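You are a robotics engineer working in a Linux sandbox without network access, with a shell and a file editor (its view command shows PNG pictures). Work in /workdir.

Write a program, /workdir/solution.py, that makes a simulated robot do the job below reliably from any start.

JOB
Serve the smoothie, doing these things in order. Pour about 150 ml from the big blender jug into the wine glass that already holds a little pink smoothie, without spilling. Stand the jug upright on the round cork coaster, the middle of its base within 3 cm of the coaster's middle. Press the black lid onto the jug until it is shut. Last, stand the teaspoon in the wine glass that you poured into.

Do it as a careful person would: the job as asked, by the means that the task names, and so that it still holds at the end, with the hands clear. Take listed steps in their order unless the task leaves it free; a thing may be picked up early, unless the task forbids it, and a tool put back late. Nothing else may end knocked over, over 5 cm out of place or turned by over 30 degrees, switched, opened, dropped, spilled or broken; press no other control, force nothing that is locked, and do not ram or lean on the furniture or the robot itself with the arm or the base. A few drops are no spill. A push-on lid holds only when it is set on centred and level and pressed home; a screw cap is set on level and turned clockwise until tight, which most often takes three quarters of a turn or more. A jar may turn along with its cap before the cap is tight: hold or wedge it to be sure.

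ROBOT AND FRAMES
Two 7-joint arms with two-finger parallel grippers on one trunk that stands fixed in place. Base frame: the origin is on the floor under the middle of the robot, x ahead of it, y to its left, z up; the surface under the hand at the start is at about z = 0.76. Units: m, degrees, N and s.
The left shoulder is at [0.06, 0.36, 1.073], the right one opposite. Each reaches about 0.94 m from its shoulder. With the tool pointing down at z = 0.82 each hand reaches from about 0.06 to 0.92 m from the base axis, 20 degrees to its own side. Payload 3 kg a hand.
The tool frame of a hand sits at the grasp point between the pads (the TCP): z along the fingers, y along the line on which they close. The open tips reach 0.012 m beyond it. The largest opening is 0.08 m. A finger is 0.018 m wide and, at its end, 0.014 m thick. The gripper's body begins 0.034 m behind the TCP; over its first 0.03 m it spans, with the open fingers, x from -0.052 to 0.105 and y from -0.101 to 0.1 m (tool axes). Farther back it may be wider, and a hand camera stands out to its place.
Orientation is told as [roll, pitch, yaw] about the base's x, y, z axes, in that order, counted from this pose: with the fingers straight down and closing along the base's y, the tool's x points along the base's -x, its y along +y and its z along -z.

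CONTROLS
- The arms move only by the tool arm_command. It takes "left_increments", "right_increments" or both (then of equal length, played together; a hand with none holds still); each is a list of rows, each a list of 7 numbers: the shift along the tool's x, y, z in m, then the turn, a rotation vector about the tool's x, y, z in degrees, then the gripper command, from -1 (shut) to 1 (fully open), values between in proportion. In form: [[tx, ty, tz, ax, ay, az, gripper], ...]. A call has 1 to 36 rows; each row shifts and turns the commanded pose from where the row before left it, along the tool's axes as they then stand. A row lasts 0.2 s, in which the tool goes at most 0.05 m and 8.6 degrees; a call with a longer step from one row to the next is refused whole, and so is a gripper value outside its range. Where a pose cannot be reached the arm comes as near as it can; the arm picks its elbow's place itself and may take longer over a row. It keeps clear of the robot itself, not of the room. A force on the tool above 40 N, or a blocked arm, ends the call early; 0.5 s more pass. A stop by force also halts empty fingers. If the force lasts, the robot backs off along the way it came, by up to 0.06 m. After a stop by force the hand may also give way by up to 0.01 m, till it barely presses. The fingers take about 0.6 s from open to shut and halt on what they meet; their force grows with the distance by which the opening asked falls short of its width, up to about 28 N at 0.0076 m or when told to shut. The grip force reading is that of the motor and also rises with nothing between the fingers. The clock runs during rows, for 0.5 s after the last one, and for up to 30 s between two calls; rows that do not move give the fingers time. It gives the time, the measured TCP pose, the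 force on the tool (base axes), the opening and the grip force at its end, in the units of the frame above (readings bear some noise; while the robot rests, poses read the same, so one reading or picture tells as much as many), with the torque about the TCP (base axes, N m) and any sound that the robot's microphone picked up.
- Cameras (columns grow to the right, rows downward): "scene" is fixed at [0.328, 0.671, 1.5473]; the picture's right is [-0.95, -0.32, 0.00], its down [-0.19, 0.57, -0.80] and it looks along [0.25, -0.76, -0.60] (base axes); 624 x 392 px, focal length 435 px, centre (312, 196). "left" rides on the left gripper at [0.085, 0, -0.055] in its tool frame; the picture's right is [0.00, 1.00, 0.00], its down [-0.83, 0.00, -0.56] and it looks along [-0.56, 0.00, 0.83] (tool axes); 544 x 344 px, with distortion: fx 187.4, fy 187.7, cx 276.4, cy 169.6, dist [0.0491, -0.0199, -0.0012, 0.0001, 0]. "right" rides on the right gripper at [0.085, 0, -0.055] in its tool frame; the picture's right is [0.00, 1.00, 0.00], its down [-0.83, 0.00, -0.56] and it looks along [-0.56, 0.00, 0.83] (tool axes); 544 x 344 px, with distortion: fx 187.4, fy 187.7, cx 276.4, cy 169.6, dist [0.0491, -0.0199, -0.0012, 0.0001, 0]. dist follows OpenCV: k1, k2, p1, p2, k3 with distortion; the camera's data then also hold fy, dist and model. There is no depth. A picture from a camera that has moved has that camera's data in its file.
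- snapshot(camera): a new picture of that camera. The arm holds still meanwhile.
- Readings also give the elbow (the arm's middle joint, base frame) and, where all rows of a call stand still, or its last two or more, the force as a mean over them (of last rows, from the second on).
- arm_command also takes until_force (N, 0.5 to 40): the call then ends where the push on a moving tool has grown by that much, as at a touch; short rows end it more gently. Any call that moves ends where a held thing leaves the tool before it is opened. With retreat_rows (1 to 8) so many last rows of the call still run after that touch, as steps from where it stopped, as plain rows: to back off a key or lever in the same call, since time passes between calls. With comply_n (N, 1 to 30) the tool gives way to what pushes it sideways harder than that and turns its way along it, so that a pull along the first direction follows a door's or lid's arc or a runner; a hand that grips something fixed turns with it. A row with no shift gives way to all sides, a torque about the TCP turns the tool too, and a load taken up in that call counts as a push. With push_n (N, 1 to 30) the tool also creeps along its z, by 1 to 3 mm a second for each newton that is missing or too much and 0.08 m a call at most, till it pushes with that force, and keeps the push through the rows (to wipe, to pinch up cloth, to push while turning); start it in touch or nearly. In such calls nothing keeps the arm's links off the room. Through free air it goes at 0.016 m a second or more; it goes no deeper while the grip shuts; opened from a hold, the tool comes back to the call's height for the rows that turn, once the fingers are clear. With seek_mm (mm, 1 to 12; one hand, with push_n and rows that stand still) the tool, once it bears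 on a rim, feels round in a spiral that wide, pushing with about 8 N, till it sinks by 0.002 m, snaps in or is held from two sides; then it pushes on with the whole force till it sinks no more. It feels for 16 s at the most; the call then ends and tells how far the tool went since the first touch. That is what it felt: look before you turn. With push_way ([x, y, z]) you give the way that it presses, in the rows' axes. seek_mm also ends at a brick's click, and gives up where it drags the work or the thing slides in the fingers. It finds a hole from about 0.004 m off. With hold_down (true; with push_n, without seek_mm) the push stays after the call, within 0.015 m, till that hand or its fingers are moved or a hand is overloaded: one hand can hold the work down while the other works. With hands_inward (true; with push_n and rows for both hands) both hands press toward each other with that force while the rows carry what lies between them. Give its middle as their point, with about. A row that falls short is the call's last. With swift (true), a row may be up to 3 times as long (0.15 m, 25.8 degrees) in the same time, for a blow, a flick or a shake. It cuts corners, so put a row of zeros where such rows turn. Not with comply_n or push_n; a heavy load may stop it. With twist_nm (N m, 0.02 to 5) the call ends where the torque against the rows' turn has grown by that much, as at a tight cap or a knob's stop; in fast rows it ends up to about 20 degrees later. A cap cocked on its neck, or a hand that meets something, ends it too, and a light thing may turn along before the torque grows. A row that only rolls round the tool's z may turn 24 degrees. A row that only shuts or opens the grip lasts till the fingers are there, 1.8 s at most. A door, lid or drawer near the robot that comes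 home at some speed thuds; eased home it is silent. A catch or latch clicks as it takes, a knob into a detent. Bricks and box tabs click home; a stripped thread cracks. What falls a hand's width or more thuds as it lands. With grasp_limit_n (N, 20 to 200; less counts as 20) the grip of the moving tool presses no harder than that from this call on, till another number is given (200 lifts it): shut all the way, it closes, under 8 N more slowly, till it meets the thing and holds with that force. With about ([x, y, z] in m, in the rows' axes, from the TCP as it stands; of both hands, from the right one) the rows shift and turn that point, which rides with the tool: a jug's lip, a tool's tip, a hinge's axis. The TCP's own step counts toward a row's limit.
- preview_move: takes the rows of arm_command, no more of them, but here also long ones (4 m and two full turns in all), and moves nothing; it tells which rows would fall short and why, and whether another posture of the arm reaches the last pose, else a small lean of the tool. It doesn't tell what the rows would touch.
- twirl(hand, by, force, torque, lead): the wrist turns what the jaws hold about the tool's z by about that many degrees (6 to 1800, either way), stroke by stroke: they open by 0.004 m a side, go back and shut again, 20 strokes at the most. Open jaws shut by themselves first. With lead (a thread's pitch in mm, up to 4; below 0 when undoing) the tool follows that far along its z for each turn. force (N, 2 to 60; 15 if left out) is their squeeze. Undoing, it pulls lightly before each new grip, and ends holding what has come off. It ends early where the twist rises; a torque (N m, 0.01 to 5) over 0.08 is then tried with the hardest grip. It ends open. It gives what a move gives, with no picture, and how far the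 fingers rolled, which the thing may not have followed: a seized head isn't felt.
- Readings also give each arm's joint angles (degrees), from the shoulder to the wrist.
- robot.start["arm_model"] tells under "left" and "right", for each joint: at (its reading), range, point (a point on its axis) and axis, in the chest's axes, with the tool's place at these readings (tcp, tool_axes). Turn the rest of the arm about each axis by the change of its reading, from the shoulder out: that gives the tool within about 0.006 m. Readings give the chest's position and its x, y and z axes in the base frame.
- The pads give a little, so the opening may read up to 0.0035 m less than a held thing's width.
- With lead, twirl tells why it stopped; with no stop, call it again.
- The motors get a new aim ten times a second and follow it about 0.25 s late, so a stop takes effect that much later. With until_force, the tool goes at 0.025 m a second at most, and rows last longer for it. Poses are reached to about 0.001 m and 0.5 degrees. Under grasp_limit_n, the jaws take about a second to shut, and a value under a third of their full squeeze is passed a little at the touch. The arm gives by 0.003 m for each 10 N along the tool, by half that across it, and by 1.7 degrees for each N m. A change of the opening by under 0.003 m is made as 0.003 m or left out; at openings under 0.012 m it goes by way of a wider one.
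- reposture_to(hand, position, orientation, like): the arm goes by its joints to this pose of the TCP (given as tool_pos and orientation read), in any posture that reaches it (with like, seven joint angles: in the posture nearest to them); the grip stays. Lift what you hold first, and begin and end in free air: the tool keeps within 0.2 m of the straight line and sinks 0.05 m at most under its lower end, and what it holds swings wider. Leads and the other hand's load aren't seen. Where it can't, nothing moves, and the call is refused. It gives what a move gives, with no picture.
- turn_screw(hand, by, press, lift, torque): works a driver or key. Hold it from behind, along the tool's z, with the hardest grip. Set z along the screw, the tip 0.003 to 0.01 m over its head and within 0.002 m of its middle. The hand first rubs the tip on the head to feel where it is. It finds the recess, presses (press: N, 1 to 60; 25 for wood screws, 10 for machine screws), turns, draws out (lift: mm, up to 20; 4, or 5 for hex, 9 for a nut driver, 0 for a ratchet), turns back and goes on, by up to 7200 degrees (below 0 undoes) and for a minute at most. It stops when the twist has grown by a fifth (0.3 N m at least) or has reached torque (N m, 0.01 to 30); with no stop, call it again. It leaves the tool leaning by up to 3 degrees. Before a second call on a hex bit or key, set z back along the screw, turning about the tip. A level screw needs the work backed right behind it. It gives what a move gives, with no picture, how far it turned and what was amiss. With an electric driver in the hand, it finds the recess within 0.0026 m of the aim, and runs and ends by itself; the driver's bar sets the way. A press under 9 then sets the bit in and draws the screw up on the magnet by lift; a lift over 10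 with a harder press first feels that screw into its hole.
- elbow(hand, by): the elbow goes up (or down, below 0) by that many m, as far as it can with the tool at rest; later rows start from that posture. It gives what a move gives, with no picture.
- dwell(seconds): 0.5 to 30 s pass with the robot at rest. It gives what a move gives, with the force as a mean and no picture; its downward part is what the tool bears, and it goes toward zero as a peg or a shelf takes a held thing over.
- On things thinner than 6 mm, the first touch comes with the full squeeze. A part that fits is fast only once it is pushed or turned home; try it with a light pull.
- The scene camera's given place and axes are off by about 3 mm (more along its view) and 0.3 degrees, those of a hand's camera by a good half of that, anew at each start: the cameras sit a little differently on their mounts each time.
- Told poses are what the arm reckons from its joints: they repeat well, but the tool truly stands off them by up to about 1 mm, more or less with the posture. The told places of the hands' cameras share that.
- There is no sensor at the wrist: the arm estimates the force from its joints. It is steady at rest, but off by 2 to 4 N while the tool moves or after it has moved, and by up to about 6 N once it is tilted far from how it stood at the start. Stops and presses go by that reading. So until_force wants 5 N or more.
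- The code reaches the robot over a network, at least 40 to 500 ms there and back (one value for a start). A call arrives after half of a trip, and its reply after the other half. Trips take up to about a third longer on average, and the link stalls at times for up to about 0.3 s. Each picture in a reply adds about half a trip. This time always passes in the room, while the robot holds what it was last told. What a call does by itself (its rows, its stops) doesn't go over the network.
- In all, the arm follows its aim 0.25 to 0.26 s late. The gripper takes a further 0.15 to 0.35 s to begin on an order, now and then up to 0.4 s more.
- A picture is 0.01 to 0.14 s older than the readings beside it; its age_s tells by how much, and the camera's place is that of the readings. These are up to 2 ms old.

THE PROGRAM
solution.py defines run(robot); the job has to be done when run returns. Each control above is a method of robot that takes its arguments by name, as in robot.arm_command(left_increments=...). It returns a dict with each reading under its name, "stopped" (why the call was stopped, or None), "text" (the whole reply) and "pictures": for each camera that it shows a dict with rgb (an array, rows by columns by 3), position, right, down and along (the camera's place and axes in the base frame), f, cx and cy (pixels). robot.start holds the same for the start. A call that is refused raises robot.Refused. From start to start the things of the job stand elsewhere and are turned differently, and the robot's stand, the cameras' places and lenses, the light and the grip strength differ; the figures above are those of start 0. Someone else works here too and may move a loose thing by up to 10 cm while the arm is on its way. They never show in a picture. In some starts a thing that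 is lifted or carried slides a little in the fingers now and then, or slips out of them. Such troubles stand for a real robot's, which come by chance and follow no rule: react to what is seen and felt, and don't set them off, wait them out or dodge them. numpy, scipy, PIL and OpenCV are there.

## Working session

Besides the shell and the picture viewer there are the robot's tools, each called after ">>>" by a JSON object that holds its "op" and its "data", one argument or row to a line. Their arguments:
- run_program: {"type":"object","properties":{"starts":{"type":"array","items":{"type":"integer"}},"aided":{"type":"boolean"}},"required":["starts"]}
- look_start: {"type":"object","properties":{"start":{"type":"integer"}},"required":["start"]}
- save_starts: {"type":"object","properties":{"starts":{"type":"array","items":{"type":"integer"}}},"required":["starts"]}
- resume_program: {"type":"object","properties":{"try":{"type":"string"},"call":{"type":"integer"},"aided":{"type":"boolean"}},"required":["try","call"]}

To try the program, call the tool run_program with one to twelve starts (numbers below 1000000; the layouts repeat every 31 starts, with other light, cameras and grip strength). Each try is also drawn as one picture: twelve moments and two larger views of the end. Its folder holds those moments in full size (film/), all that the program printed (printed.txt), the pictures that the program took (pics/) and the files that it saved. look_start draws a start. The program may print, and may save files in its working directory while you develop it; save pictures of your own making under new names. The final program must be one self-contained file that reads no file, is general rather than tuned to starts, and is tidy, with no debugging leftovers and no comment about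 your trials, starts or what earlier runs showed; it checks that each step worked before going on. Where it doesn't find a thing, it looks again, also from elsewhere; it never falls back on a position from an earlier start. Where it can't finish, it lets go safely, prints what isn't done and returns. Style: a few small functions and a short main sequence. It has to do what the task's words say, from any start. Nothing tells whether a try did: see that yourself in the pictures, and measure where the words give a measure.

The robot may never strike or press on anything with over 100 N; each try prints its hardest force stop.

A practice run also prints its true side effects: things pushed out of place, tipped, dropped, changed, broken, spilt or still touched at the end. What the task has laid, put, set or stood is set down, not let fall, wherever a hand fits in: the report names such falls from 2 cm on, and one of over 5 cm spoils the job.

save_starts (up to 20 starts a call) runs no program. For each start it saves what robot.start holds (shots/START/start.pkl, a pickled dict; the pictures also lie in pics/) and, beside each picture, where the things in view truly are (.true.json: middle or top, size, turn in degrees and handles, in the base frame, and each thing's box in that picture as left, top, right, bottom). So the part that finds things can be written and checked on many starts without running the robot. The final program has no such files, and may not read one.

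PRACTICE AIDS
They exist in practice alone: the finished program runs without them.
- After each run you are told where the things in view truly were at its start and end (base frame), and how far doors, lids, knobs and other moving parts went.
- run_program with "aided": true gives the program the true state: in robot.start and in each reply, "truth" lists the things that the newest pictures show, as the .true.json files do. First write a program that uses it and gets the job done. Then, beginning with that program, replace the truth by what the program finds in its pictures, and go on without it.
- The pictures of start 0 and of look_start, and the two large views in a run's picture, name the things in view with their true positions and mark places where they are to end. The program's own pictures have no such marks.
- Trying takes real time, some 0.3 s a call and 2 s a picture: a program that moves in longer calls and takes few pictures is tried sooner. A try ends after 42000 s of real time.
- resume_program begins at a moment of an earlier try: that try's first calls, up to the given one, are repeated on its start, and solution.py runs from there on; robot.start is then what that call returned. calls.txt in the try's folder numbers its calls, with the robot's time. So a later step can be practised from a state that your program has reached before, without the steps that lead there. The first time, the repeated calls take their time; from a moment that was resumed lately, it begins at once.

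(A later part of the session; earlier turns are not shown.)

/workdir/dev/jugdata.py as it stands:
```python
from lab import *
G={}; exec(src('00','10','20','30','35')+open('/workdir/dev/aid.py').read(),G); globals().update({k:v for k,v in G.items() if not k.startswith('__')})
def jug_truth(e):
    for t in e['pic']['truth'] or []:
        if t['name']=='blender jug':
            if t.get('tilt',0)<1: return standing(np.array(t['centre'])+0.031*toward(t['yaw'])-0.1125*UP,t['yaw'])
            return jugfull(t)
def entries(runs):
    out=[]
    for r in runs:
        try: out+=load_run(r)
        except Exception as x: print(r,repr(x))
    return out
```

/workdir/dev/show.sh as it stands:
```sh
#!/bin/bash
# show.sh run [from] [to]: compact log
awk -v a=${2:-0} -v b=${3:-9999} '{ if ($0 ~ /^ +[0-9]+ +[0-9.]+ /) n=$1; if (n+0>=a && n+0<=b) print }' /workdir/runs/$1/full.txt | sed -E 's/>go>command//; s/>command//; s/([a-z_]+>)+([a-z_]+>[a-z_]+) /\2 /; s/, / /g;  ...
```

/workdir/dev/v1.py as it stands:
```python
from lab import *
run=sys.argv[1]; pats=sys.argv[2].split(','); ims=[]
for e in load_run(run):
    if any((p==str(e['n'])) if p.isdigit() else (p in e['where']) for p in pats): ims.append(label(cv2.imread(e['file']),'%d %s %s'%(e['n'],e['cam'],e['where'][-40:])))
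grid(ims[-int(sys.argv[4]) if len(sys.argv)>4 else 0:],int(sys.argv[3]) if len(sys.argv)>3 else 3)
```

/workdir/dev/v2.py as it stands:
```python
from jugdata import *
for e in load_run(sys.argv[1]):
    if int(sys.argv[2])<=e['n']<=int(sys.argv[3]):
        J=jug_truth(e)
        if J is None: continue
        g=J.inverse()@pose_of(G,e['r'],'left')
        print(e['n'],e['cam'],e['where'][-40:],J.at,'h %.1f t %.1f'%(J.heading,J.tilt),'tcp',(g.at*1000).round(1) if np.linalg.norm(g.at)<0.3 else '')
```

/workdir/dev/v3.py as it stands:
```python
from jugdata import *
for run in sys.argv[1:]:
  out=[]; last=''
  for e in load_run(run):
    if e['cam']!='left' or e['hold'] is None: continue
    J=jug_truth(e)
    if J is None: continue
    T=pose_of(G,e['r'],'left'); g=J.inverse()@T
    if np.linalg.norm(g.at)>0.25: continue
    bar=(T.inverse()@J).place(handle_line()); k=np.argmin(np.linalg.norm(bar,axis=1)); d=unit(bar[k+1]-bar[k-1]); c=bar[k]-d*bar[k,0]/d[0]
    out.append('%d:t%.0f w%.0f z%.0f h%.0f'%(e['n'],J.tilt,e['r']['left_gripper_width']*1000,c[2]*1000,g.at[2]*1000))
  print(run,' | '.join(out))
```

View /workdir/v/a.png

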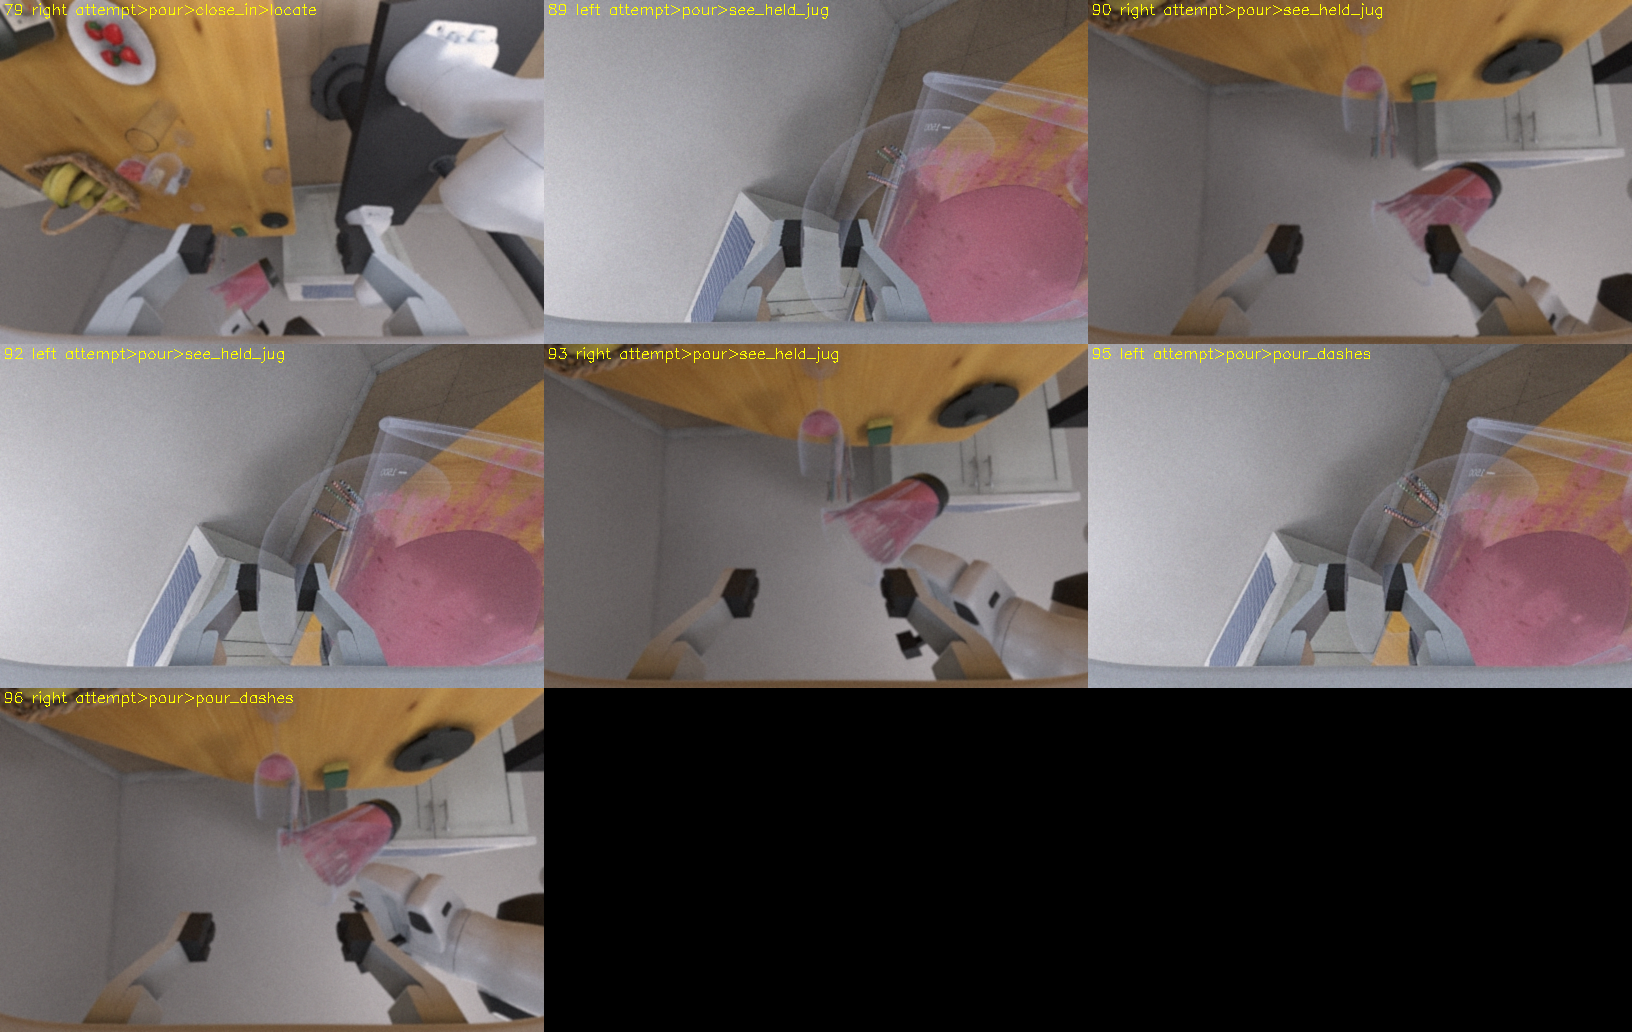

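View /workdir/runs/042_start65/film.png

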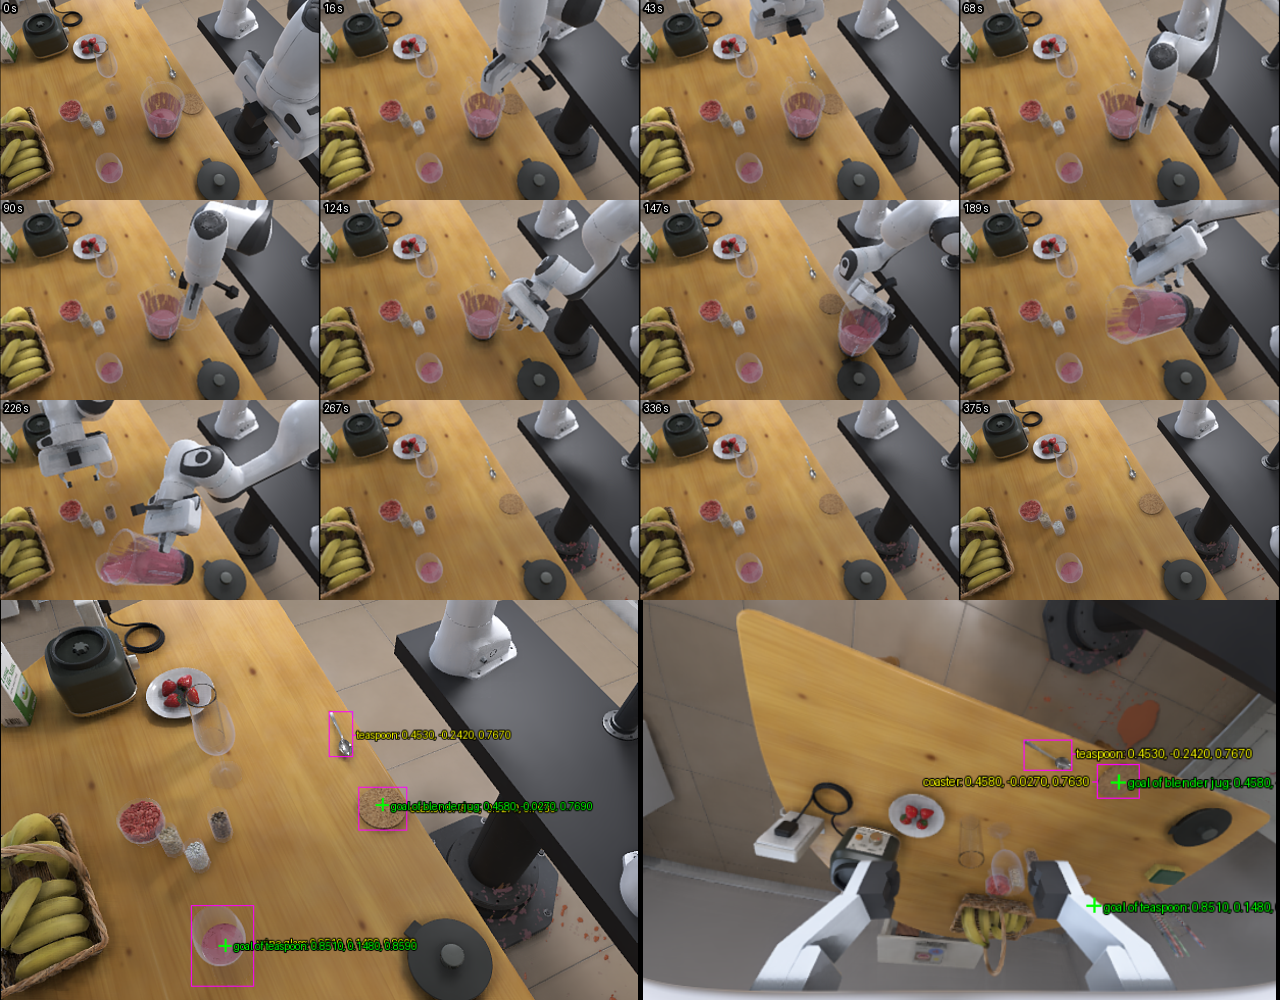

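```bash
cd /workdir/dev && export OMP_NUM_THREADS=1; python3 v2.py 042_start65 56 96; python3 v3.py 039_start33 041_start42 041_start45 041_start60 040_start50 040_start59; W=170 ./show.sh 042_start70 150 232 | grep -v " r [0-9]* p\|measure_glass"
```

```text
56 left _tipped>set_down>lower_over>see_held_jug [0.4743 0.1705 0.9876] h 4.9 t 3.1 tcp [-117.7   -1.9  149. ]
57 right _tipped>set_down>lower_over>see_held_jug [0.4743 0.1705 0.9876] h 4.9 t 3.1 tcp [-117.7   -1.9  149. ]
59 left _tipped>set_down>lower_over>see_held_jug [0.477  0.168  0.8565] h 0.7 t 0.8 tcp [-119.1   -0.5  148.8]
60 right _tipped>set_down>lower_over>see_held_jug [0.4784 0.1646 0.8579] h 0.7 t 1.2 tcp [-118.7   -1.4  148.8]
71 left ur>pick_up_tipped>grasp_jug>jug_in_place [0.4809 0.1762 0.7605] h 4.0 t 0.0 tcp [-141.1  -67.2  144.8]
72 right ur>pick_up_tipped>grasp_jug>jug_in_place [0.4809 0.1762 0.7605] h 4.0 t 0.0 tcp [-141.1  -67.2  144.8]
79 right attempt>pour>close_in>locate [0.4905 0.1629 1.0366] h -0.3 t 58.3 tcp [-118.2    5.8  146.9]
81 right attempt>pour>close_in>locate [0.4906 0.1618 1.0365] h -0.3 t 58.3 tcp [-118.3    6.3  146.9]
83 right attempt>pour>close_in>locate [0.4906 0.1618 1.0365] h -0.3 t 58.3 tcp [-118.     6.4  146.9]
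88 right attempt>pour>close_in>locate [0.6276 0.2577 1.0464] h -28.3 t 61.0 tcp [-117.6    6.1  146.8]
89 left attempt>pour>see_held_jug [0.6276 0.2577 1.0464] h -28.3 t 61.0 tcp [-117.6    6.1  146.8]
90 right attempt>pour>see_held_jug [0.6276 0.2577 1.0464] h -28.3 t 61.0 tcp [-117.6    6.1  146.8]
92 left attempt>pour>see_held_jug [0.6368 0.2594 0.9774] h -24.1 t 58.9 tcp [-118.8    6.2  147.3]
93 right attempt>pour>see_held_jug [0.6368 0.2594 0.9774] h -24.1 t 58.9 tcp [-118.8    6.2  147.3]
95 left attempt>pour>pour_dashes [0.6393 0.2648 0.9377] h -27.3 t 59.1 tcp [-118.7    6.1  147.3]
96 right attempt>pour>pour_dashes [0.6393 0.2648 0.9377] h -27.3 t 59.1 tcp [-118.7    6.1  147.3]
039_start33 39:t7 w39 z1 h156 | 43:t1 w39 z0 h156 | 53:t1 w39 z0 h157 | 57:t0 w39 z1 h158 | 84:t59 w19 z-1 h152 | 87:t61 w19 z-0 h153 | 90:t60 w19 z-0 h154 | 93:t64 w19 z-1 h152 | 96:t67 w19 z0 h155 | 99:t70 w19 z0 h156 | 102:t72 w19 z0 h155 | 105:t73 w19 z0 h156 | 122:t55 w19 z2 h160 | 126:t55 w19 z6 h161
041_start42 44:t4 w32 z3 h143 | 47:t1 w32 z3 h143 | 52:t1 w32 z2 h143 | 55:t1 w32 z3 h143 | 82:t60 w20 z-0 h146 | 85:t60 w20 z-0 h147 | 88:t60 w20 z-0 h147 | 91:t64 w20 z-0 h146 | 94:t68 w19 z0 h146 | 97:t69 w19 z-0 h147 | 103:t55 w20 z0 h147 | 106:t55 w20 z0 h147 | 124:t4 w32 z2 h143 | 127:t0 w32 z2 h144 | 138:t1 w32 z1 h143 | 142:t1 w32 z1 h144
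041_start45 38:t5 w33 z1 h144 | 41:t1 w34 z1 h144 | 50:t0 w34 z1 h145 | 53:t0 w34 z1 h144 | 82:t61 w19 z-3 h145 | 85:t60 w19 z-3 h146 | 88:t61 w19 z-3 h146 | 91:t64 w19 z-2 h146 | 94:t68 w19 z-3 h146 | 97:t70 w19 z-3 h146 | 100:t71 w19 z-3 h146 | 103:t72 w19 z-4 h146 | 110:t55 w19 z-4 h146 | 113:t55 w19 z-3 h147 | 131:t5 w33 z1 h144 | 134:t1 w33 z-0 h144 | 142:t2 w33 z-0 h144 | 146:t0 w33 z1 h145
041_start60 43:t10 w38 z3 h148 | 47:t7 w45 z3 h148 | 53:t1 w45 z2 h148 | 57:t0 w45 z3 h148 | 86:t60 w19 z-0 h148 | 89:t59 w19 z-1 h148 | 92:t60 w19 z-1 h148 | 95:t64 w19 z-2 h148 | 98:t67 w19 z-0 h149 | 101:t68 w20 z-0 h148 | 104:t69 w20 z-2 h150 | 107:t71 w20 z-2 h150 | 115:t58 w19 z-1 h150 | 118:t55 w19 z-1 h150 | 135:t8 w37 z-1 h146 | 138:t3 w38 z-1 h148 | 146:t2 w40 z-0 h148 | 150:t0 w40 z-0 h148
040_start50 41:t9 w37 z2 h148 | 45:t2 w38 z2 h149 | 56:t1 w39 z1 h148 | 59:t0 w39 z1 h149 | 88:t60 w19 z2 h147 | 91:t58 w19 z2 h146 | 95:t61 w19 z2 h146 | 98:t64 w19 z2 h147 | 101:t68 w19 z2 h146 | 104:t69 w19 z2 h147 | 107:t70 w19 z2 h147 | 110:t71 w19 z3 h148 | 116:t56 w19 z2 h148 | 119:t56 w19 z1 h148 | 136:t7 w36 z3 h146 | 139:t1 w36 z2 h147 | 146:t1 w37 z2 h147 | 151:t0 w37 z3 h147
040_start59 42:t4 w31 z4 h143 | 45:t2 w31 z3 h143 | 50:t0 w31 z2 h143 | 53:t2 w31 z3 h143 | 77:t60 w19 z3 h144 | 80:t60 w19 z3 h145 | 83:t60 w19 z3 h144 | 86:t64 w19 z3 h144 | 89:t67 w19 z3 h144 | 92:t69 w19 z3 h145 | 95:t71 w19 z3 h146 | 103:t55 w19 z3 h145 | 106:t55 w19 z2 h144 | 125:t4 w31 z3 h142 | 128:t1 w31 z3 h142 | 135:t1 w31 z3 h143 | 140:t1 w31 z3 h143
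  150 273.0 lower_over>carry l 5 p [0.5182 0.0881 0.9214] q [57 36 -2 123 -91 104 31] F [-3.7 -3.8 -12.8] w 0.0426 22.1  
  151 274.6 set_down>feel l 9 p [0.5181 0.0892 0.9084] q [57 38 -2 122 -90 104 33] F [-3.1 -4.8 -11.6] w 0.0426 22.0 STOP 5 (left hand): the force on the tool changed by 
  152 276.5 let_go>jaws l 1 p [0.5178 0.0879 0.9079] q [57 38 -2 122 -90 104 33] F [-5.0 -3.9 2.6] w 0.0594 0.0  
  153 277.9 set_down>let_go l 4 p [0.4644 0.0452 0.8906] q [61 42 2 118 -84 109 33] F [-3.0 -4.3 1.1] w 0.0594 0.1  
  154 278.6 grasp_jug>jaws l 1 p [0.4647 0.0452 0.8906] q [61 42 2 118 -84 109 33] F [-3.2 -4.4 1.1] w 0.0594 0.0  
  155 280.8 come>rise l 8 p [0.4655 0.0466 1.181] q [61 4 3 129 -92 109 3] F [-3.1 -4.7 1.0] w 0.0594 0.0  
  156 282.7 come>swing l 0 p [0.4542 0.0597 1.18] q [33 -15 26 141 -91 79 -48] F [-2.4 -2.9 0.6] w 0.0594 0.1  
  157 290.5 ease>feel l 36 p [0.4544 0.0591 1.0026] q [34 10 28 142 -98 91 -25] F [-1.5 -4.1 2.3] w 0.0594 0.0  
  158 295.1 ease>feel l 20 p [0.4547 0.0581 0.9042] q [36 27 25 137 -101 98 -14] F [-4.0 -3.2 2.7] w 0.0594 0.0  
  159 295.8 grasp_jug>come l 1 p [0.4546 0.0598 0.9053] q [36 27 25 138 -101 98 -14] F [-3.8 -3.4 2.1] w 0.0594 0.1  
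      find_jug fit 0.61  [ 0.59  -0.007  0.76 ] -53
  162 297.2 pick_up_tipped>grasp_jug l 1 p [0.467 0.0707 0.9048] q [34 25 24 141 -107 94 -13] F [-2.8 -4.0 2.3] w 0.0594 0.1  
  163 300.0 grasp_jug>feel l 11 p [0.515 0.0853 0.9041] q [31 25 20 138 -114 90 -15] F [-3.5 -3.4 0.1] w 0.0594 0.0  
  164 301.3 take>jaws l 1 p [0.5155 0.0842 0.905] q [31 25 20 138 -114 90 -15] F [-4.2 -5.5 2.2] w 0.0198 22.4  
  165 306.7 pick_up_tipped>carry l 24 p [0.6295 -0.0664 0.9803] q [33 36 21 99 -96 78 -99] F [-0.1 -6.9 2.6] w 0.0195 21.6  
  166 307.4 pick_up_tipped>carry l 1 p [0.63 -0.067 0.9803] q [33 36 21 98 -96 78 -99] F [-0.3 -6.8 6.5] w 0.0191 22.3  
  167 308.2 pick_up_tipped>carry l 1 p [0.6301 -0.0673 0.9802] q [33 36 21 98 -96 78 -99] F [0.8 -7.7 9.8] w 0.0191 22.0  
  168 311.0 carry_over>carry l 11 p [0.6317 -0.0628 1.2031] q [31 20 23 92 -85 78 -122] F [-2.8 -3.8 -15.6] w 0.0205 22.4  
  169 311.9 carry_over>carry l 1 p [0.6283 -0.0668 1.2161] q [32 19 23 92 -85 78 -122] F [-2.5 -3.4 -17.2] w 0.0205 22.0  
  170 313.4 carry_over>carry l 1 p [0.6301 -0.0664 1.2137] q [32 19 23 92 -85 77 -122] F [-2.0 -2.8 -17.8] w 0.0205 22.0  
      find_glass fit 0.77  [0.682 0.087 0.76 ] 0
  173 318.3 approach>carry l 12 p [0.5373 0.1933 1.2188] q [20 -18 17 133 -74 70 -120] F [-3.5 -3.7 -17.3] w 0.0205 21.7  
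      find_glass fit 0.90  [0.682 0.086 0.76 ] 0
  179 325.1 pour>carry l 5 p [0.5347 0.1889 1.1594] q [20 -12 18 132 -69 74 -131] F [-3.5 -4.7 -17.3] w 0.0205 22.0  
  180 325.9 pour>carry l 1 p [0.535 0.1889 1.158] q [20 -12 18 132 -68 74 -132] F [-3.8 -4.2 -17.0] w 0.0205 22.2  
  183 327.5 pour>carry l 2 p [0.5423 0.1819 1.1226] q [20 -6 20 132 -73 77 -124] F [-3.6 -3.4 -15.4] w 0.0198 22.1  
POUR tilt 55.9 missing 150 miss [10. -2.  5.]
  186 332.5 pour_dashes>dash l 19 p [0.5568 0.1755 1.1363] q [20 -4 20 128 -73 80 -130] F [-4.7 -3.8 -16.1] w 0.0195 21.7  
POUR tilt 55.3 missing 151 miss [ 19.  27. -10.]
  189 335.2 pour_dashes>carry l 7 p [0.5529 0.1758 1.1273] q [21 5 21 118 -65 94 -126] F [-2.0 -4.5 -17.0] w 0.0195 21.7  
POUR tilt 54.6 missing 150 miss [-0.  1. -1.]
  192 340.2 pour_dashes>dash l 19 p [0.56 0.1719 1.1354] q [22 7 21 115 -66 97 -131] F [-4.4 -4.3 -15.3] w 0.0195 22.0  
POUR tilt 57.1 missing 150 miss [-2.  2. -6.]
  195 345.2 pour_dashes>dash l 19 p [0.5671 0.1675 1.1413] q [22 9 21 112 -66 100 -135] F [-3.0 -5.2 -17.0] w 0.0191 22.4  
POUR tilt 58.8 missing 151 miss [-2.  5. -8.]
  198 350.1 pour_dashes>dash l 19 p [0.5725 0.1643 1.1438] q [22 11 21 109 -67 102 -139] F [-3.3 -3.2 -16.0] w 0.0198 21.8  
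POUR tilt 60.8 missing 134 miss [-3.  3. -8.]
  201 355.0 pour_dashes>dash l 19 p [0.579 0.1607 1.147] q [23 13 21 107 -68 104 -143] F [-3.0 -4.6 -16.3] w 0.0211 22.3  
POUR tilt 61.1 missing 118 miss [ -8.   7. -11.]
  204 360.1 pour_dashes>dash l 19 p [0.5803 0.1576 1.1464] q [24 15 21 105 -69 107 -146] F [-3.9 -4.0 -17.0] w 0.0224 21.7  
POUR tilt 62.2 missing 94 miss [-7.  9. -9.]
  207 365.0 pour_dashes>dash l 18 p [0.5831 0.1572 1.1482] q [24 16 21 104 -70 108 -150] F [-4.2 -5.4 -15.3] w 0.0241 21.6  
POUR tilt 61.0 missing 87 miss [-12.   9. -13.]
  210 366.5 pour_dashes>carry l 2 p [0.5714 0.1652 1.1357] q [24 16 21 105 -67 109 -148] F [-2.9 -3.9 -15.2] w 0.0241 21.9  
POUR tilt 61.8 missing 86 miss [0. 3. 1.]
  213 370.9 pour_dashes>dash l 17 p [0.5789 0.1614 1.1439] q [24 17 21 102 -68 111 -153] F [-4.3 -5.1 -16.2] w 0.0254 22.2  
POUR tilt 59.5 missing 86 miss [ -7.  11. -10.]
  216 375.8 pour_dashes>dash l 17 p [0.5801 0.1639 1.144] q [24 18 20 102 -69 113 -156] F [-2.9 -5.7 -15.5] w 0.0261 22.0  
POUR tilt 58.8 missing 91 miss [ -6.  11. -11.]
  219 380.5 pour_dashes>dash l 18 p [0.5828 0.1656 1.1445] q [25 19 20 101 -70 114 -159] F [-3.8 -3.0 -13.0] w 0.0267 22.0  
POUR tilt 60.6 missing 91 miss [ -4.   9. -10.]
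  222 385.1 pour_dashes>dash l 18 p [0.5867 0.1646 1.1446] q [26 21 20 100 -72 116 -162] F [-3.8 -6.4 -14.7] w 0.0267 21.6  
POUR tilt 62.0 missing 88 miss [-3.  6. -9.]
  225 387.3 pour_dashes>dash l 18 p [0.6018 0.1485 1.1553] q [28 26 18 93 -77 122 -172] F [-3.4 -3.1 -15.5] w 0.0271 21.8  
POUR tilt 69.5 missing 89 miss [ -3.  12. -14.]
  228 389.6 pour_dashes>carry l 6 p [0.6008 0.1499 1.1544] q [28 27 18 92 -76 122 -172] F [-3.4 -3.9 -15.8] w 0.0274 21.5  
  229 390.4 pour_dashes>carry l 5 p [0.6008 0.1499 1.1546] q [28 27 18 92 -76 122 -172] F [-3.3 -3.9 -15.8] w 0.0274 22.4  
  230 391.1 pour_dashes>carry l 5 p [0.6008 0.1499 1.1545] q [28 27 18 92 -76 122 -172] F [-3.3 -3.9 -15.7] w 0.0274 22.1  
Trouble: the left hand can't reach where it should.
```

```bash
cd /workdir/dev && export OMP_NUM_THREADS=1; W=180 ./show.sh 042_start92 84 125 | grep -v " r [0-9]* p\|find_glass"; python3 v2.py 042_start92 84 125; python3 v1.py 042_start92 93,94,100,101,102,103,104,105,106,107,108,109,110,111,112,113,114,115,116,117,118 3 9
```

```text
   84 182.4 grasp_jug>feel l 11 p [0.5512 0.0537 0.9051] q [52 29 -2 128 -108 82 18] F [1.1 -1.3 0.0] w 0.0602 0.1  
   85 184.4 take>jaws l 1 p [0.551 0.0536 0.905] q [52 29 -2 128 -108 82 17] F [1.8 0.5 0.6] w 0.0313 40.7  
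   86 186.3 pick_up_tipped>pick_up_upright l 6 p [0.551 0.0545 0.9346] q [52 24 -2 130 -108 81 16] F [1.6 -1.7 -17.3] w 0.0313 41.0  
   87 187.3 pick_up_tipped>pick_up_upright l 2 p [0.5506 0.0535 0.9343] q [52 25 -2 130 -107 81 15] F [1.6 -0.6 -15.5] w 0.0313 41.0  
   90 191.1 pick_up_upright>carry l 11 p [0.5508 0.0527 1.14] q [52 4 0 128 -100 85 -12] F [1.5 -1.5 -16.7] w 0.0381 40.9  
   91 192.3 pick_up_upright>carry l 1 p [0.551 0.0526 1.1395] q [52 5 0 128 -100 87 -6] F [2.4 -0.6 -15.9] w 0.0381 41.1  
   92 193.2 pick_up_upright>carry l 1 p [0.5502 0.0536 1.1396] q [52 4 0 128 -100 86 -8] F [3.2 -0.3 -16.2] w 0.0381 40.9  
Trouble: the glass was not found.
  106 215.4 carry_over>carry l 4 p [0.5438 0.0502 1.1466] q [53 6 0 130 -107 93 3] F [2.1 -8.6 -17.7] w 0.0241 41.0  
  107 216.9 carry_over>carry l 1 p [0.5465 0.0582 1.1389] q [52 5 0 130 -105 91 2] F [3.0 -1.5 -15.9] w 0.0 29.5 STOP 1 (left hand): the held thing left the tool; the comman 
  108 218.0 come>rise l 2 p [0.5458 0.0577 1.179] q [52 1 0 130 -105 90 -2] F [2.5 -1.3 -17.2] w 0.0 29.3  
  109 221.5 come>swing l 0 p [0.3999 0.4803 1.215] q [-18 -36 -1 131 0 85 -39] F [1.0 -1.0 -16.9] w 0.0 29.8  
  110 222.4 park>come l 1 p [0.4006 0.4801 1.22] q [-18 -36 -1 130 -1 85 -39] F [-0.5 0.7 -17.0] w 0.0 29.5  
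      find_jug fit 0.19 NO [0.78  0.166 0.76 ] -245
      find_jug fit 0.20 NO [ 0.907 -0.194  0.76 ] -140
      find_jug fit 0.32 NO [0.732 0.278 0.76 ] -265
      find_jug fit 0.37 NO [ 0.825 -0.197  0.76 ] -162
      find_jug fit 0.30 NO [ 0.688 -0.518  0.76 ] -208
Trouble: the jug was not found.
  123 251.3 let_go>jaws l 1 p [0.4004 0.4803 1.2148] q [-18 -36 0 132 -1 84 -39] F [2.1 1.1 -17.2] w 0.0598 0.0  
  124 252.9 recover>let_go l 4 p [0.4001 0.4808 1.29] q [-18 -34 -1 119 -1 94 -39] F [0.8 1.3 -17.7] w 0.0602 0.1  
  125 253.8 recover>let_go l 1 p [0.3995 0.478 1.2848] q [-18 -34 -1 120 -1 94 -38] F [1.9 2.3 -15.9] w 0.0602 0.0  
88 left k_up_tipped>pick_up_upright>see_held_jug [ 0.5996 -0.0537  0.7884] h -60.9 t 4.0 tcp [-119.2   -0.8  144.8]
89 right k_up_tipped>pick_up_upright>see_held_jug [ 0.5996 -0.0537  0.7884] h -60.9 t 4.0 tcp [-119.2   -0.8  144.8]
93 left k_up_tipped>pick_up_upright>see_held_jug [ 0.6067 -0.0227  0.9725] h -44.1 t 11.0 tcp [-119.9   -1.1  150.2]
94 right k_up_tipped>pick_up_upright>see_held_jug [ 0.6058 -0.0216  0.9734] h -44.2 t 11.1 tcp [-119.3   -0.1  148.8]
95 right attempt>pour>pick_up_tipped>locate [ 0.6058 -0.0216  0.9734] h -44.2 t 11.1 tcp [-119.3   -0.1  148.8]
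97 right attempt>pour>pick_up_tipped>locate [ 0.6062 -0.0214  0.9733] h -44.1 t 10.9 tcp [-119.     0.4  149.4]
99 right attempt>pour>pick_up_tipped>locate [ 0.6062 -0.0214  0.9723] h -44.1 t 10.9 tcp [-119.3    0.3  150.3]
101 right attempt>pour>pick_up_tipped>locate [ 0.6062 -0.0214  0.9723] h -44.1 t 10.9 tcp [-119.5    0.1  150.3]
103 right attempt>pour>pick_up_tipped>locate [ 0.6062 -0.0214  0.9733] h -44.1 t 10.9 tcp [-119.2    0.3  149.4]
113 right ck_up_tipped>inspect_jug>close_in>locate [0.4584 0.4497 1.0261] h -206.6 t 48.4 tcp [-101.5    0.6  177.2]
116 right ck_up_tipped>inspect_jug>close_in>locate [0.4605 0.4481 1.0269] h -206.1 t 49.1 tcp [-101.6    0.7  177.1]
118 right ck_up_tipped>inspect_jug>close_in>locate [0.4712 0.4469 1.0303] h -204.9 t 52.0 tcp [-101.5   -0.8  177.9]
120 right ck_up_tipped>inspect_jug>close_in>locate [0.4785 0.443  1.0333] h -205.0 t 54.4 tcp [-101.4   -0.6  178.5]
122 right ck_up_tipped>inspect_jug>close_in>locate [0.462  0.4501 1.027 ] h -206.2 t 49.2 tcp [-101.2    0.8  177.7]
```

View /workdir/v/a.png

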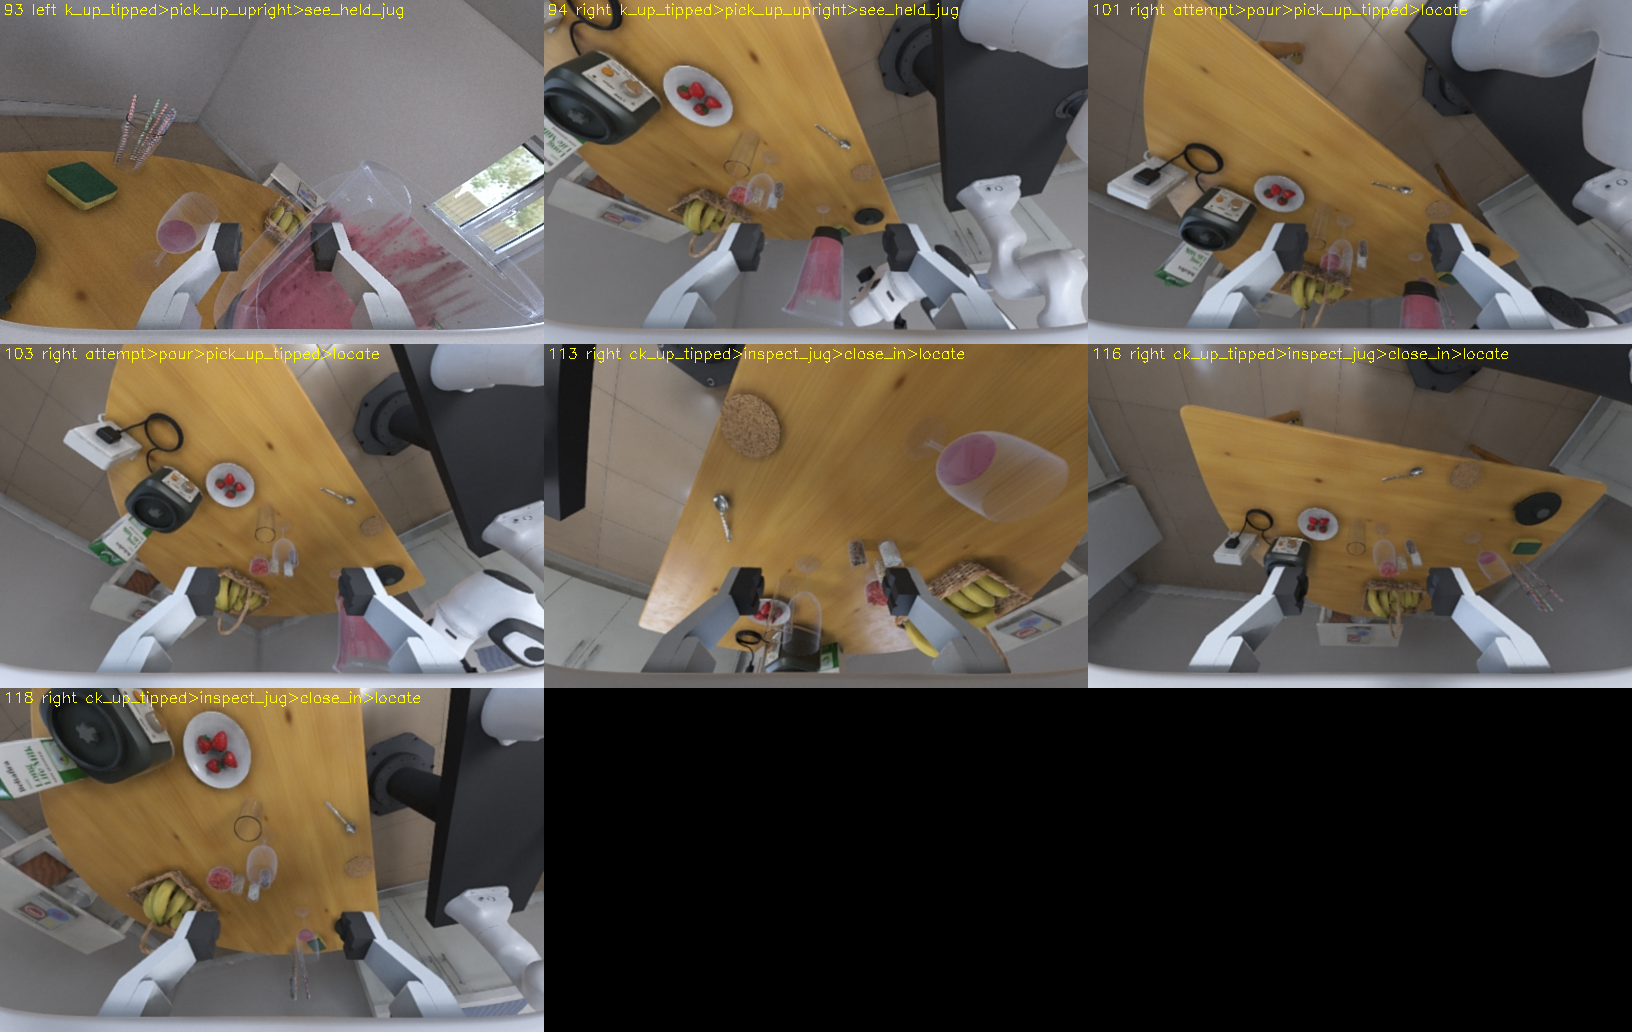

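```bash
cd /workdir && ls runs | tr '\n' ' '; ls dev; ls *.md notes* 2>/dev/null; for r in runs/00[3-9]* runs/01[0-4]*; do echo "== $r $(wc -l < $r/solution.py)"; head -c 700 $r/printed.txt | cut -c1-170 | head -4; done 2>/dev/null | head -120
```

```text
003_start0 004_start25 005_start25 006_start25 007_start25 008_start25 009_start25 010_start25 011_start25 012_start25 013_start25 014_start25 015_start25 016_start25 017_start25 018_start0 019_start0 020_start0 021_start0 022_start1 022_start10 022_start11 022_start12 022_start2 022_start3 022_start4 022_start5 022_start6 022_start7 022_start8 022_start9 023_start3 023_start8 024_start8 025_start8 026_start21 026_start8 027_start21 027_start8 028_start8 029_start8 030_start0 030_start10 030_start13 030_start15 030_start2 030_start27 030_start4 030_start6 031_start21 031_start6 032_start21 033_start21 034_start21 035_start21 036_start21 037_start11 037_start2 038_start2 039_start33 039_start42 040_start42 040_start50 040_start52 040_start59 041_start42 041_start45 041_start52 041_start60 042_start52 042_start65 042_start70 042_start72 042_start77 042_start92 aid.py
aid_all.py
aid_jug.py
base.py
cam.py
e1.py
e10.py
e11.py
e12.py
e13.py
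e2.py
e3.py
e4.py
e5.py
e6.py
e7.py
e8.py
e9.py
ed.py
ex.py
g0.py
g1.py
g10.py
g2.py
g3.py
g4.py
g5.py
g6.py
g7.py
g8.py
g9.py
g9_0.pkl
g9_1.pkl
gc.pkl
gdata.pkl
gdata.py
gk.pkl
gr.npy
j1.py
j2.py
j3.py
j4.py
j5.py
j6.py
j7.py
jugdata.py
kin.py
l1.py
lab.py
layouts.py
log.py
mont.py
p1.py
p10.py
p11.py
p12.py
p2.py
p3.py
p4.py
p5.py
p6.py
p7.py
p8.py
p9.py
peek.py
plan0.py
plan1.py
plot.py
pour1.py
quiet.py
s1.py
s2.py
s3.py
s4.py
show.sh
src_old
t_all.py
t_cal.py
t_cal2.py
t_col.py
t_follow.py
t_jug.py
t_level.py
t_plan.py
t_round.py
t_wood.py
tab.py
tab2.py
v1.py
v2.py
v3.py
v4.py
v5.py
x1.py
x10.py
x11.py
x12.py
x2.py
x3.py
x4.py
x5.py
x6.py
x7.py
x8.py
x9.py
== runs/003_start0 64
[{'name': 'blender jug', 'centre': [0.57, -0.131, 0.873], 'size': [0.205, 0.143, 0.225], 'yaw': 90.0, 'tilt': 0, 'foot_top_z': [0.76, 0.985], 'handles': [[0.57, -0.219, 0
== runs/004_start25 71
left err [0.     0.0006 0.0002] 0.28 F [0.6, 0.1, 2.5] M [0.06, 0.03, 0.1] q [11.9, -29.4, -9.4, 143.2, -5.0, 66.2, -64.5] w 0.0801 0.0 t 2.4
==== alpha 0
right err [ 0.0006 -0.0006  0.    ] 0.37 F [0.7, 0.4, 0.6] M [-0.01, -0.01, 0.01] q [-72.9, -53.7, 82.7, 106.1, 53.3, 86.0, 90.1] w 0.0801 0.0 t 7.2
right err [-0.0005  0.0006  0.0003] 0.32 F [0.6, 0.5, 0.6] M [-0.04, 0.09, 0.01] q [-73.8, -58.3, 90.0, 112.1, 59.9, 78.7, 87.1] w 0.0801 0.1 t 8.5
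== runs/005_start25 76
left err [-0.0001  0.0006  0.0007] 0.34 F [0.2, 0.5, 2.6] M [0.02, 0.01, 0.07] q [18.9, -19.9, -2.3, 143.0, 10.3, 50.2, -57.7] w 0.0801 0.0 t 2.4
====  20 0
right err [ 0.0004  0.0006 -0.0002] 0.22 F [-1.0, 0.2, 0.5] M [0.19, 0.4, 0.25] q [105.1, -55.2, -68.7, 161.0, -160.3, 68.0, 118.5] w 0.0801 0.1 t 7.5
right err [-0.0166 -0.0053  0.1756] 0.57 F [0.3, 1.4, 0.2] M [0.24, 0.4, 0.24] q [108.7, -55.8, -74.2, 161.5, -163.6, 71.3, 118.7] w 0.0801 0.0 t 8.4
== runs/006_start25 75
right err [-0.0002 -0.0005  0.0004] 0.14 F [-0.2, -0.2, -0.1] M [-0.04, 0.05, -0.1] q [12.2, 10.1, 2.7, 105.4, 17.1, 68.9, -104.8] w 0.0801 0.0 t 3.6
====  20 0
== runs/007_start25 85
left err [-0.0006  0.0003  0.0001] 0.49 F [1.0, 0.2, 2.0] M [0.05, -0.06, 0.04] q [5.3, -40.0, -11.3, 135.7, -6.9, 83.6, -42.9] w 0.0801 0.0 t 1.8
right err [ 0.0001  0.0003 -0.0001] 0.42 F [-0.3, -0.9, -0.2] M [-0.06, -0.03, 0.06] q [21.3, 7.0, 13.9, 111.5, -2.0, 61.9, -54.3] w 0.0801 0.0 t 4.9
jaw 0.0479 0.1 F [-0.2, -0.5, -0.3] M [-0.07, 0.0, 0.14]
right err [0.0005 0.0004 0.    ] 0.33 F [0.5, -0.1, -0.9] M [0.04, 0.06, 0.16] q [21.6, 14.0, 13.6, 117.9, -4.3, 48.7, -52.0] w 0.0479 0.1 t 8.2
== runs/008_start25 77
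jaw 0.0318 36.4 F [0.7, -1.6, 0.3] M [0.66, 0.65, 0.35]
TRUTH [0.518, 0.095, 0.873] -45.0 1 -0.8 [0.759, 0.987] handle in tool [0.0074 0.0047 0.0003] centre [-0.0781  0.046   0.0248]
left err [-0.0003  0.001   0.0002] 0.7 F [1.3, -3.0, -15.4] M [1.3, 1.33, 0.32] q [60.9, 13.5, -6.5, 149.4, -95.8, 86.8, 23.8] w 0.0325 36.0 t 39.3
TRUTH [0.507, 0.086, 0.902] -53.0 4 -0.0 [0.784, 1.021] handle in tool [0.0071 0.0053 0.0008] centre [-0.082   0.0444  0.0104]
== runs/009_start25 86
right err [0.0001 0.0005 0.0002] 0.18 F [0.6, 0.4, 0.4] M [0.03, 0.26, -0.05] q [13.6, 41.3, 20.2, 80.4, 33.0, 27.3, -65.2] w 0.0479 0.1 t 64.6
jug [-30.0488  50.0561  -4.6449] lip-G [0.0675 0.0089 0.1282] inhand [-0.1673  0.0955  0.0276] [78.5648 56.354  94.4356]
left err [0.0001 0.0002 0.0002] 0.39 F [0.8, -2.2, -14.2] M [0.2, 0.52, 0.32] q [47.6, 7.9, -25.3, 118.2, -86.0, 58.4, -103.0] w 0.0189 36.6 t 67.0
th 55 [0.8, -1.7, -15.5] [0.28, 0.4, 0.24] 
== runs/010_start25 84
left hand would fall short: row 1, 2, 3, 4, 5 (row 1: the arm would meet the other arm; short by 0.007 m and 2.0 degrees; no clear posture reaches the last pose from here
right err [-0.0002  0.0006  0.0005] 0.25 F [0.6, -0.5, -0.4] M [0.07, 0.39, -0.02] q [4.2, 40.0, 21.9, 72.8, 26.7, 53.9, -79.7] w 0.0479 0.0 t 79.7
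every row is in reach
== runs/011_start25 87
right err [-0.0005 -0.0003  0.0006] 0.44 F [1.1, -1.0, -0.2] M [0.22, 0.22, -0.07] q [9.8, 63.3, 23.5, 34.8, 23.2, 71.8, -78.9] w 0.0479 0.1 t 80.0
jug [-32.0467  63.9456  -7.1027] lip-G [-0.0126  0.004   0.0231] inhand [-0.1674  0.0967  0.0287] [79.1466 56.3653 94.1256]
left err [0.0004 0.0001 0.0004] 0.17 F [0.8, -2.1, -15.2] M [0.16, 0.45, 0.24] q [45.9, 12.8, -24.1, 109.9, -75.6, 59.4, -121.4] w 0.0189 36.6 t 81.4
th 66 [1.4, -2.5, -15.1] [0.17, 0.25, 0.24] 
== runs/012_start25 89
jug [-58.9  76.7 -25.2] tilt 78 A [0.6395 0.2689 1.0073] | TCP in jug [-0.12    0.0019  0.1539] axes z,y in jug [ 0.35  0.94 -0.06] [ 0.94 -0.34  0.07]
left err [-0.     -0.0013 -0.0009] 0.58 F [1.6, -1.5, -14.2] M [0.14, 0.01, 0.22] q [41.5, 15.2, -23.4, 102.5, -67.9, 59.4, -139.1] w 0.0189 36.3 t 119.9
jug [-49.1  69.6 -14.2] tilt 70 A [0.6444 0.299  0.9838] | TCP in jug [-0.12    0.0022  0.1542] axes z,y in jug [ 0.35  0.93 -0.07] [ 0.94 -0.35  0.07]
left err [-0.      0.0003 -0.0006] 0.07 F [2.2, -3.4, -13.7] M [0.47, 0.32, 0.43] q [41.7, 0.7, -24.7, 118.8, -80.8, 54.4, -118.9] w 0.0189 36.0 t 122.2
== runs/013_start25 93
jug [-47.9   0.3   0. ] tilt 0 A [0.6665 0.2805 0.9883] | TCP in jug [-0.1209  0.0002  0.1574] axes z,y in jug [0.17 0.95 0.26] [ 0.88 -0.26  0.39]
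right err [ 0.0008 -0.0016  0.0001] 0.21 F [0.5, 0.3, -1.1] M [0.14, 0.34, 0.04] q [-6.1, 22.3, 18.4, 86.9, 19.2, 70.2, -87.3] w 0.0479 0.0 t 141.5
left err [-0.0017 -0.0007  0.0024] 2.26 F [0.5, -2.4, -12.4] M [0.09, 1.98, 0.33] q [57.8, 33.4, -13.1, 91.2, -74.5, 123.5, -34.8] w 0.0259 36.4 t 144.2
left err [0.0054 0.006  0.0007] 0.28 F [1.5, -3.8, -12.5] M [-0.3, 2.06, 0.65] q [54.3, 52.8, -10.8, 85.7, -66.6, 120.0, -19.5] w 0.0259 35.8 t 146.3
== runs/014_start25 87
left err [ 0.     -0.0001 -0.0001] 0.36 F [0.0, 0.1, 1.7] M [-0.1, -0.16, -0.08] q [4.7, 14.0, 1.9, 133.2, -1.1, 32.8, 7.2] w 0.0801 0.1 t 163.0
left err [ 0.0001 -0.0001  0.0002] 0.37 F [0.8, -0.1, 1.4] M [0.02, 0.06, -0.02] q [4.9, 25.1, 1.5, 132.3, -1.4, 22.4, 7.8] w 0.0801 0.0 t 164.7
jaw 0.0392 36.0 F [0.7, 0.1, 0.5] M [0.07, 0.05, -0.04]
left err [ 0.0005  0.0003 -0.0007] 0.41 F [0.3, -0.2, 0.1] M [0.12, 0.08, -0.11] q [4.3, -3.8, 2.2, 123.9, 0.3, 60.2, 6.5] w 0.0392 36.2 t 168.4
```

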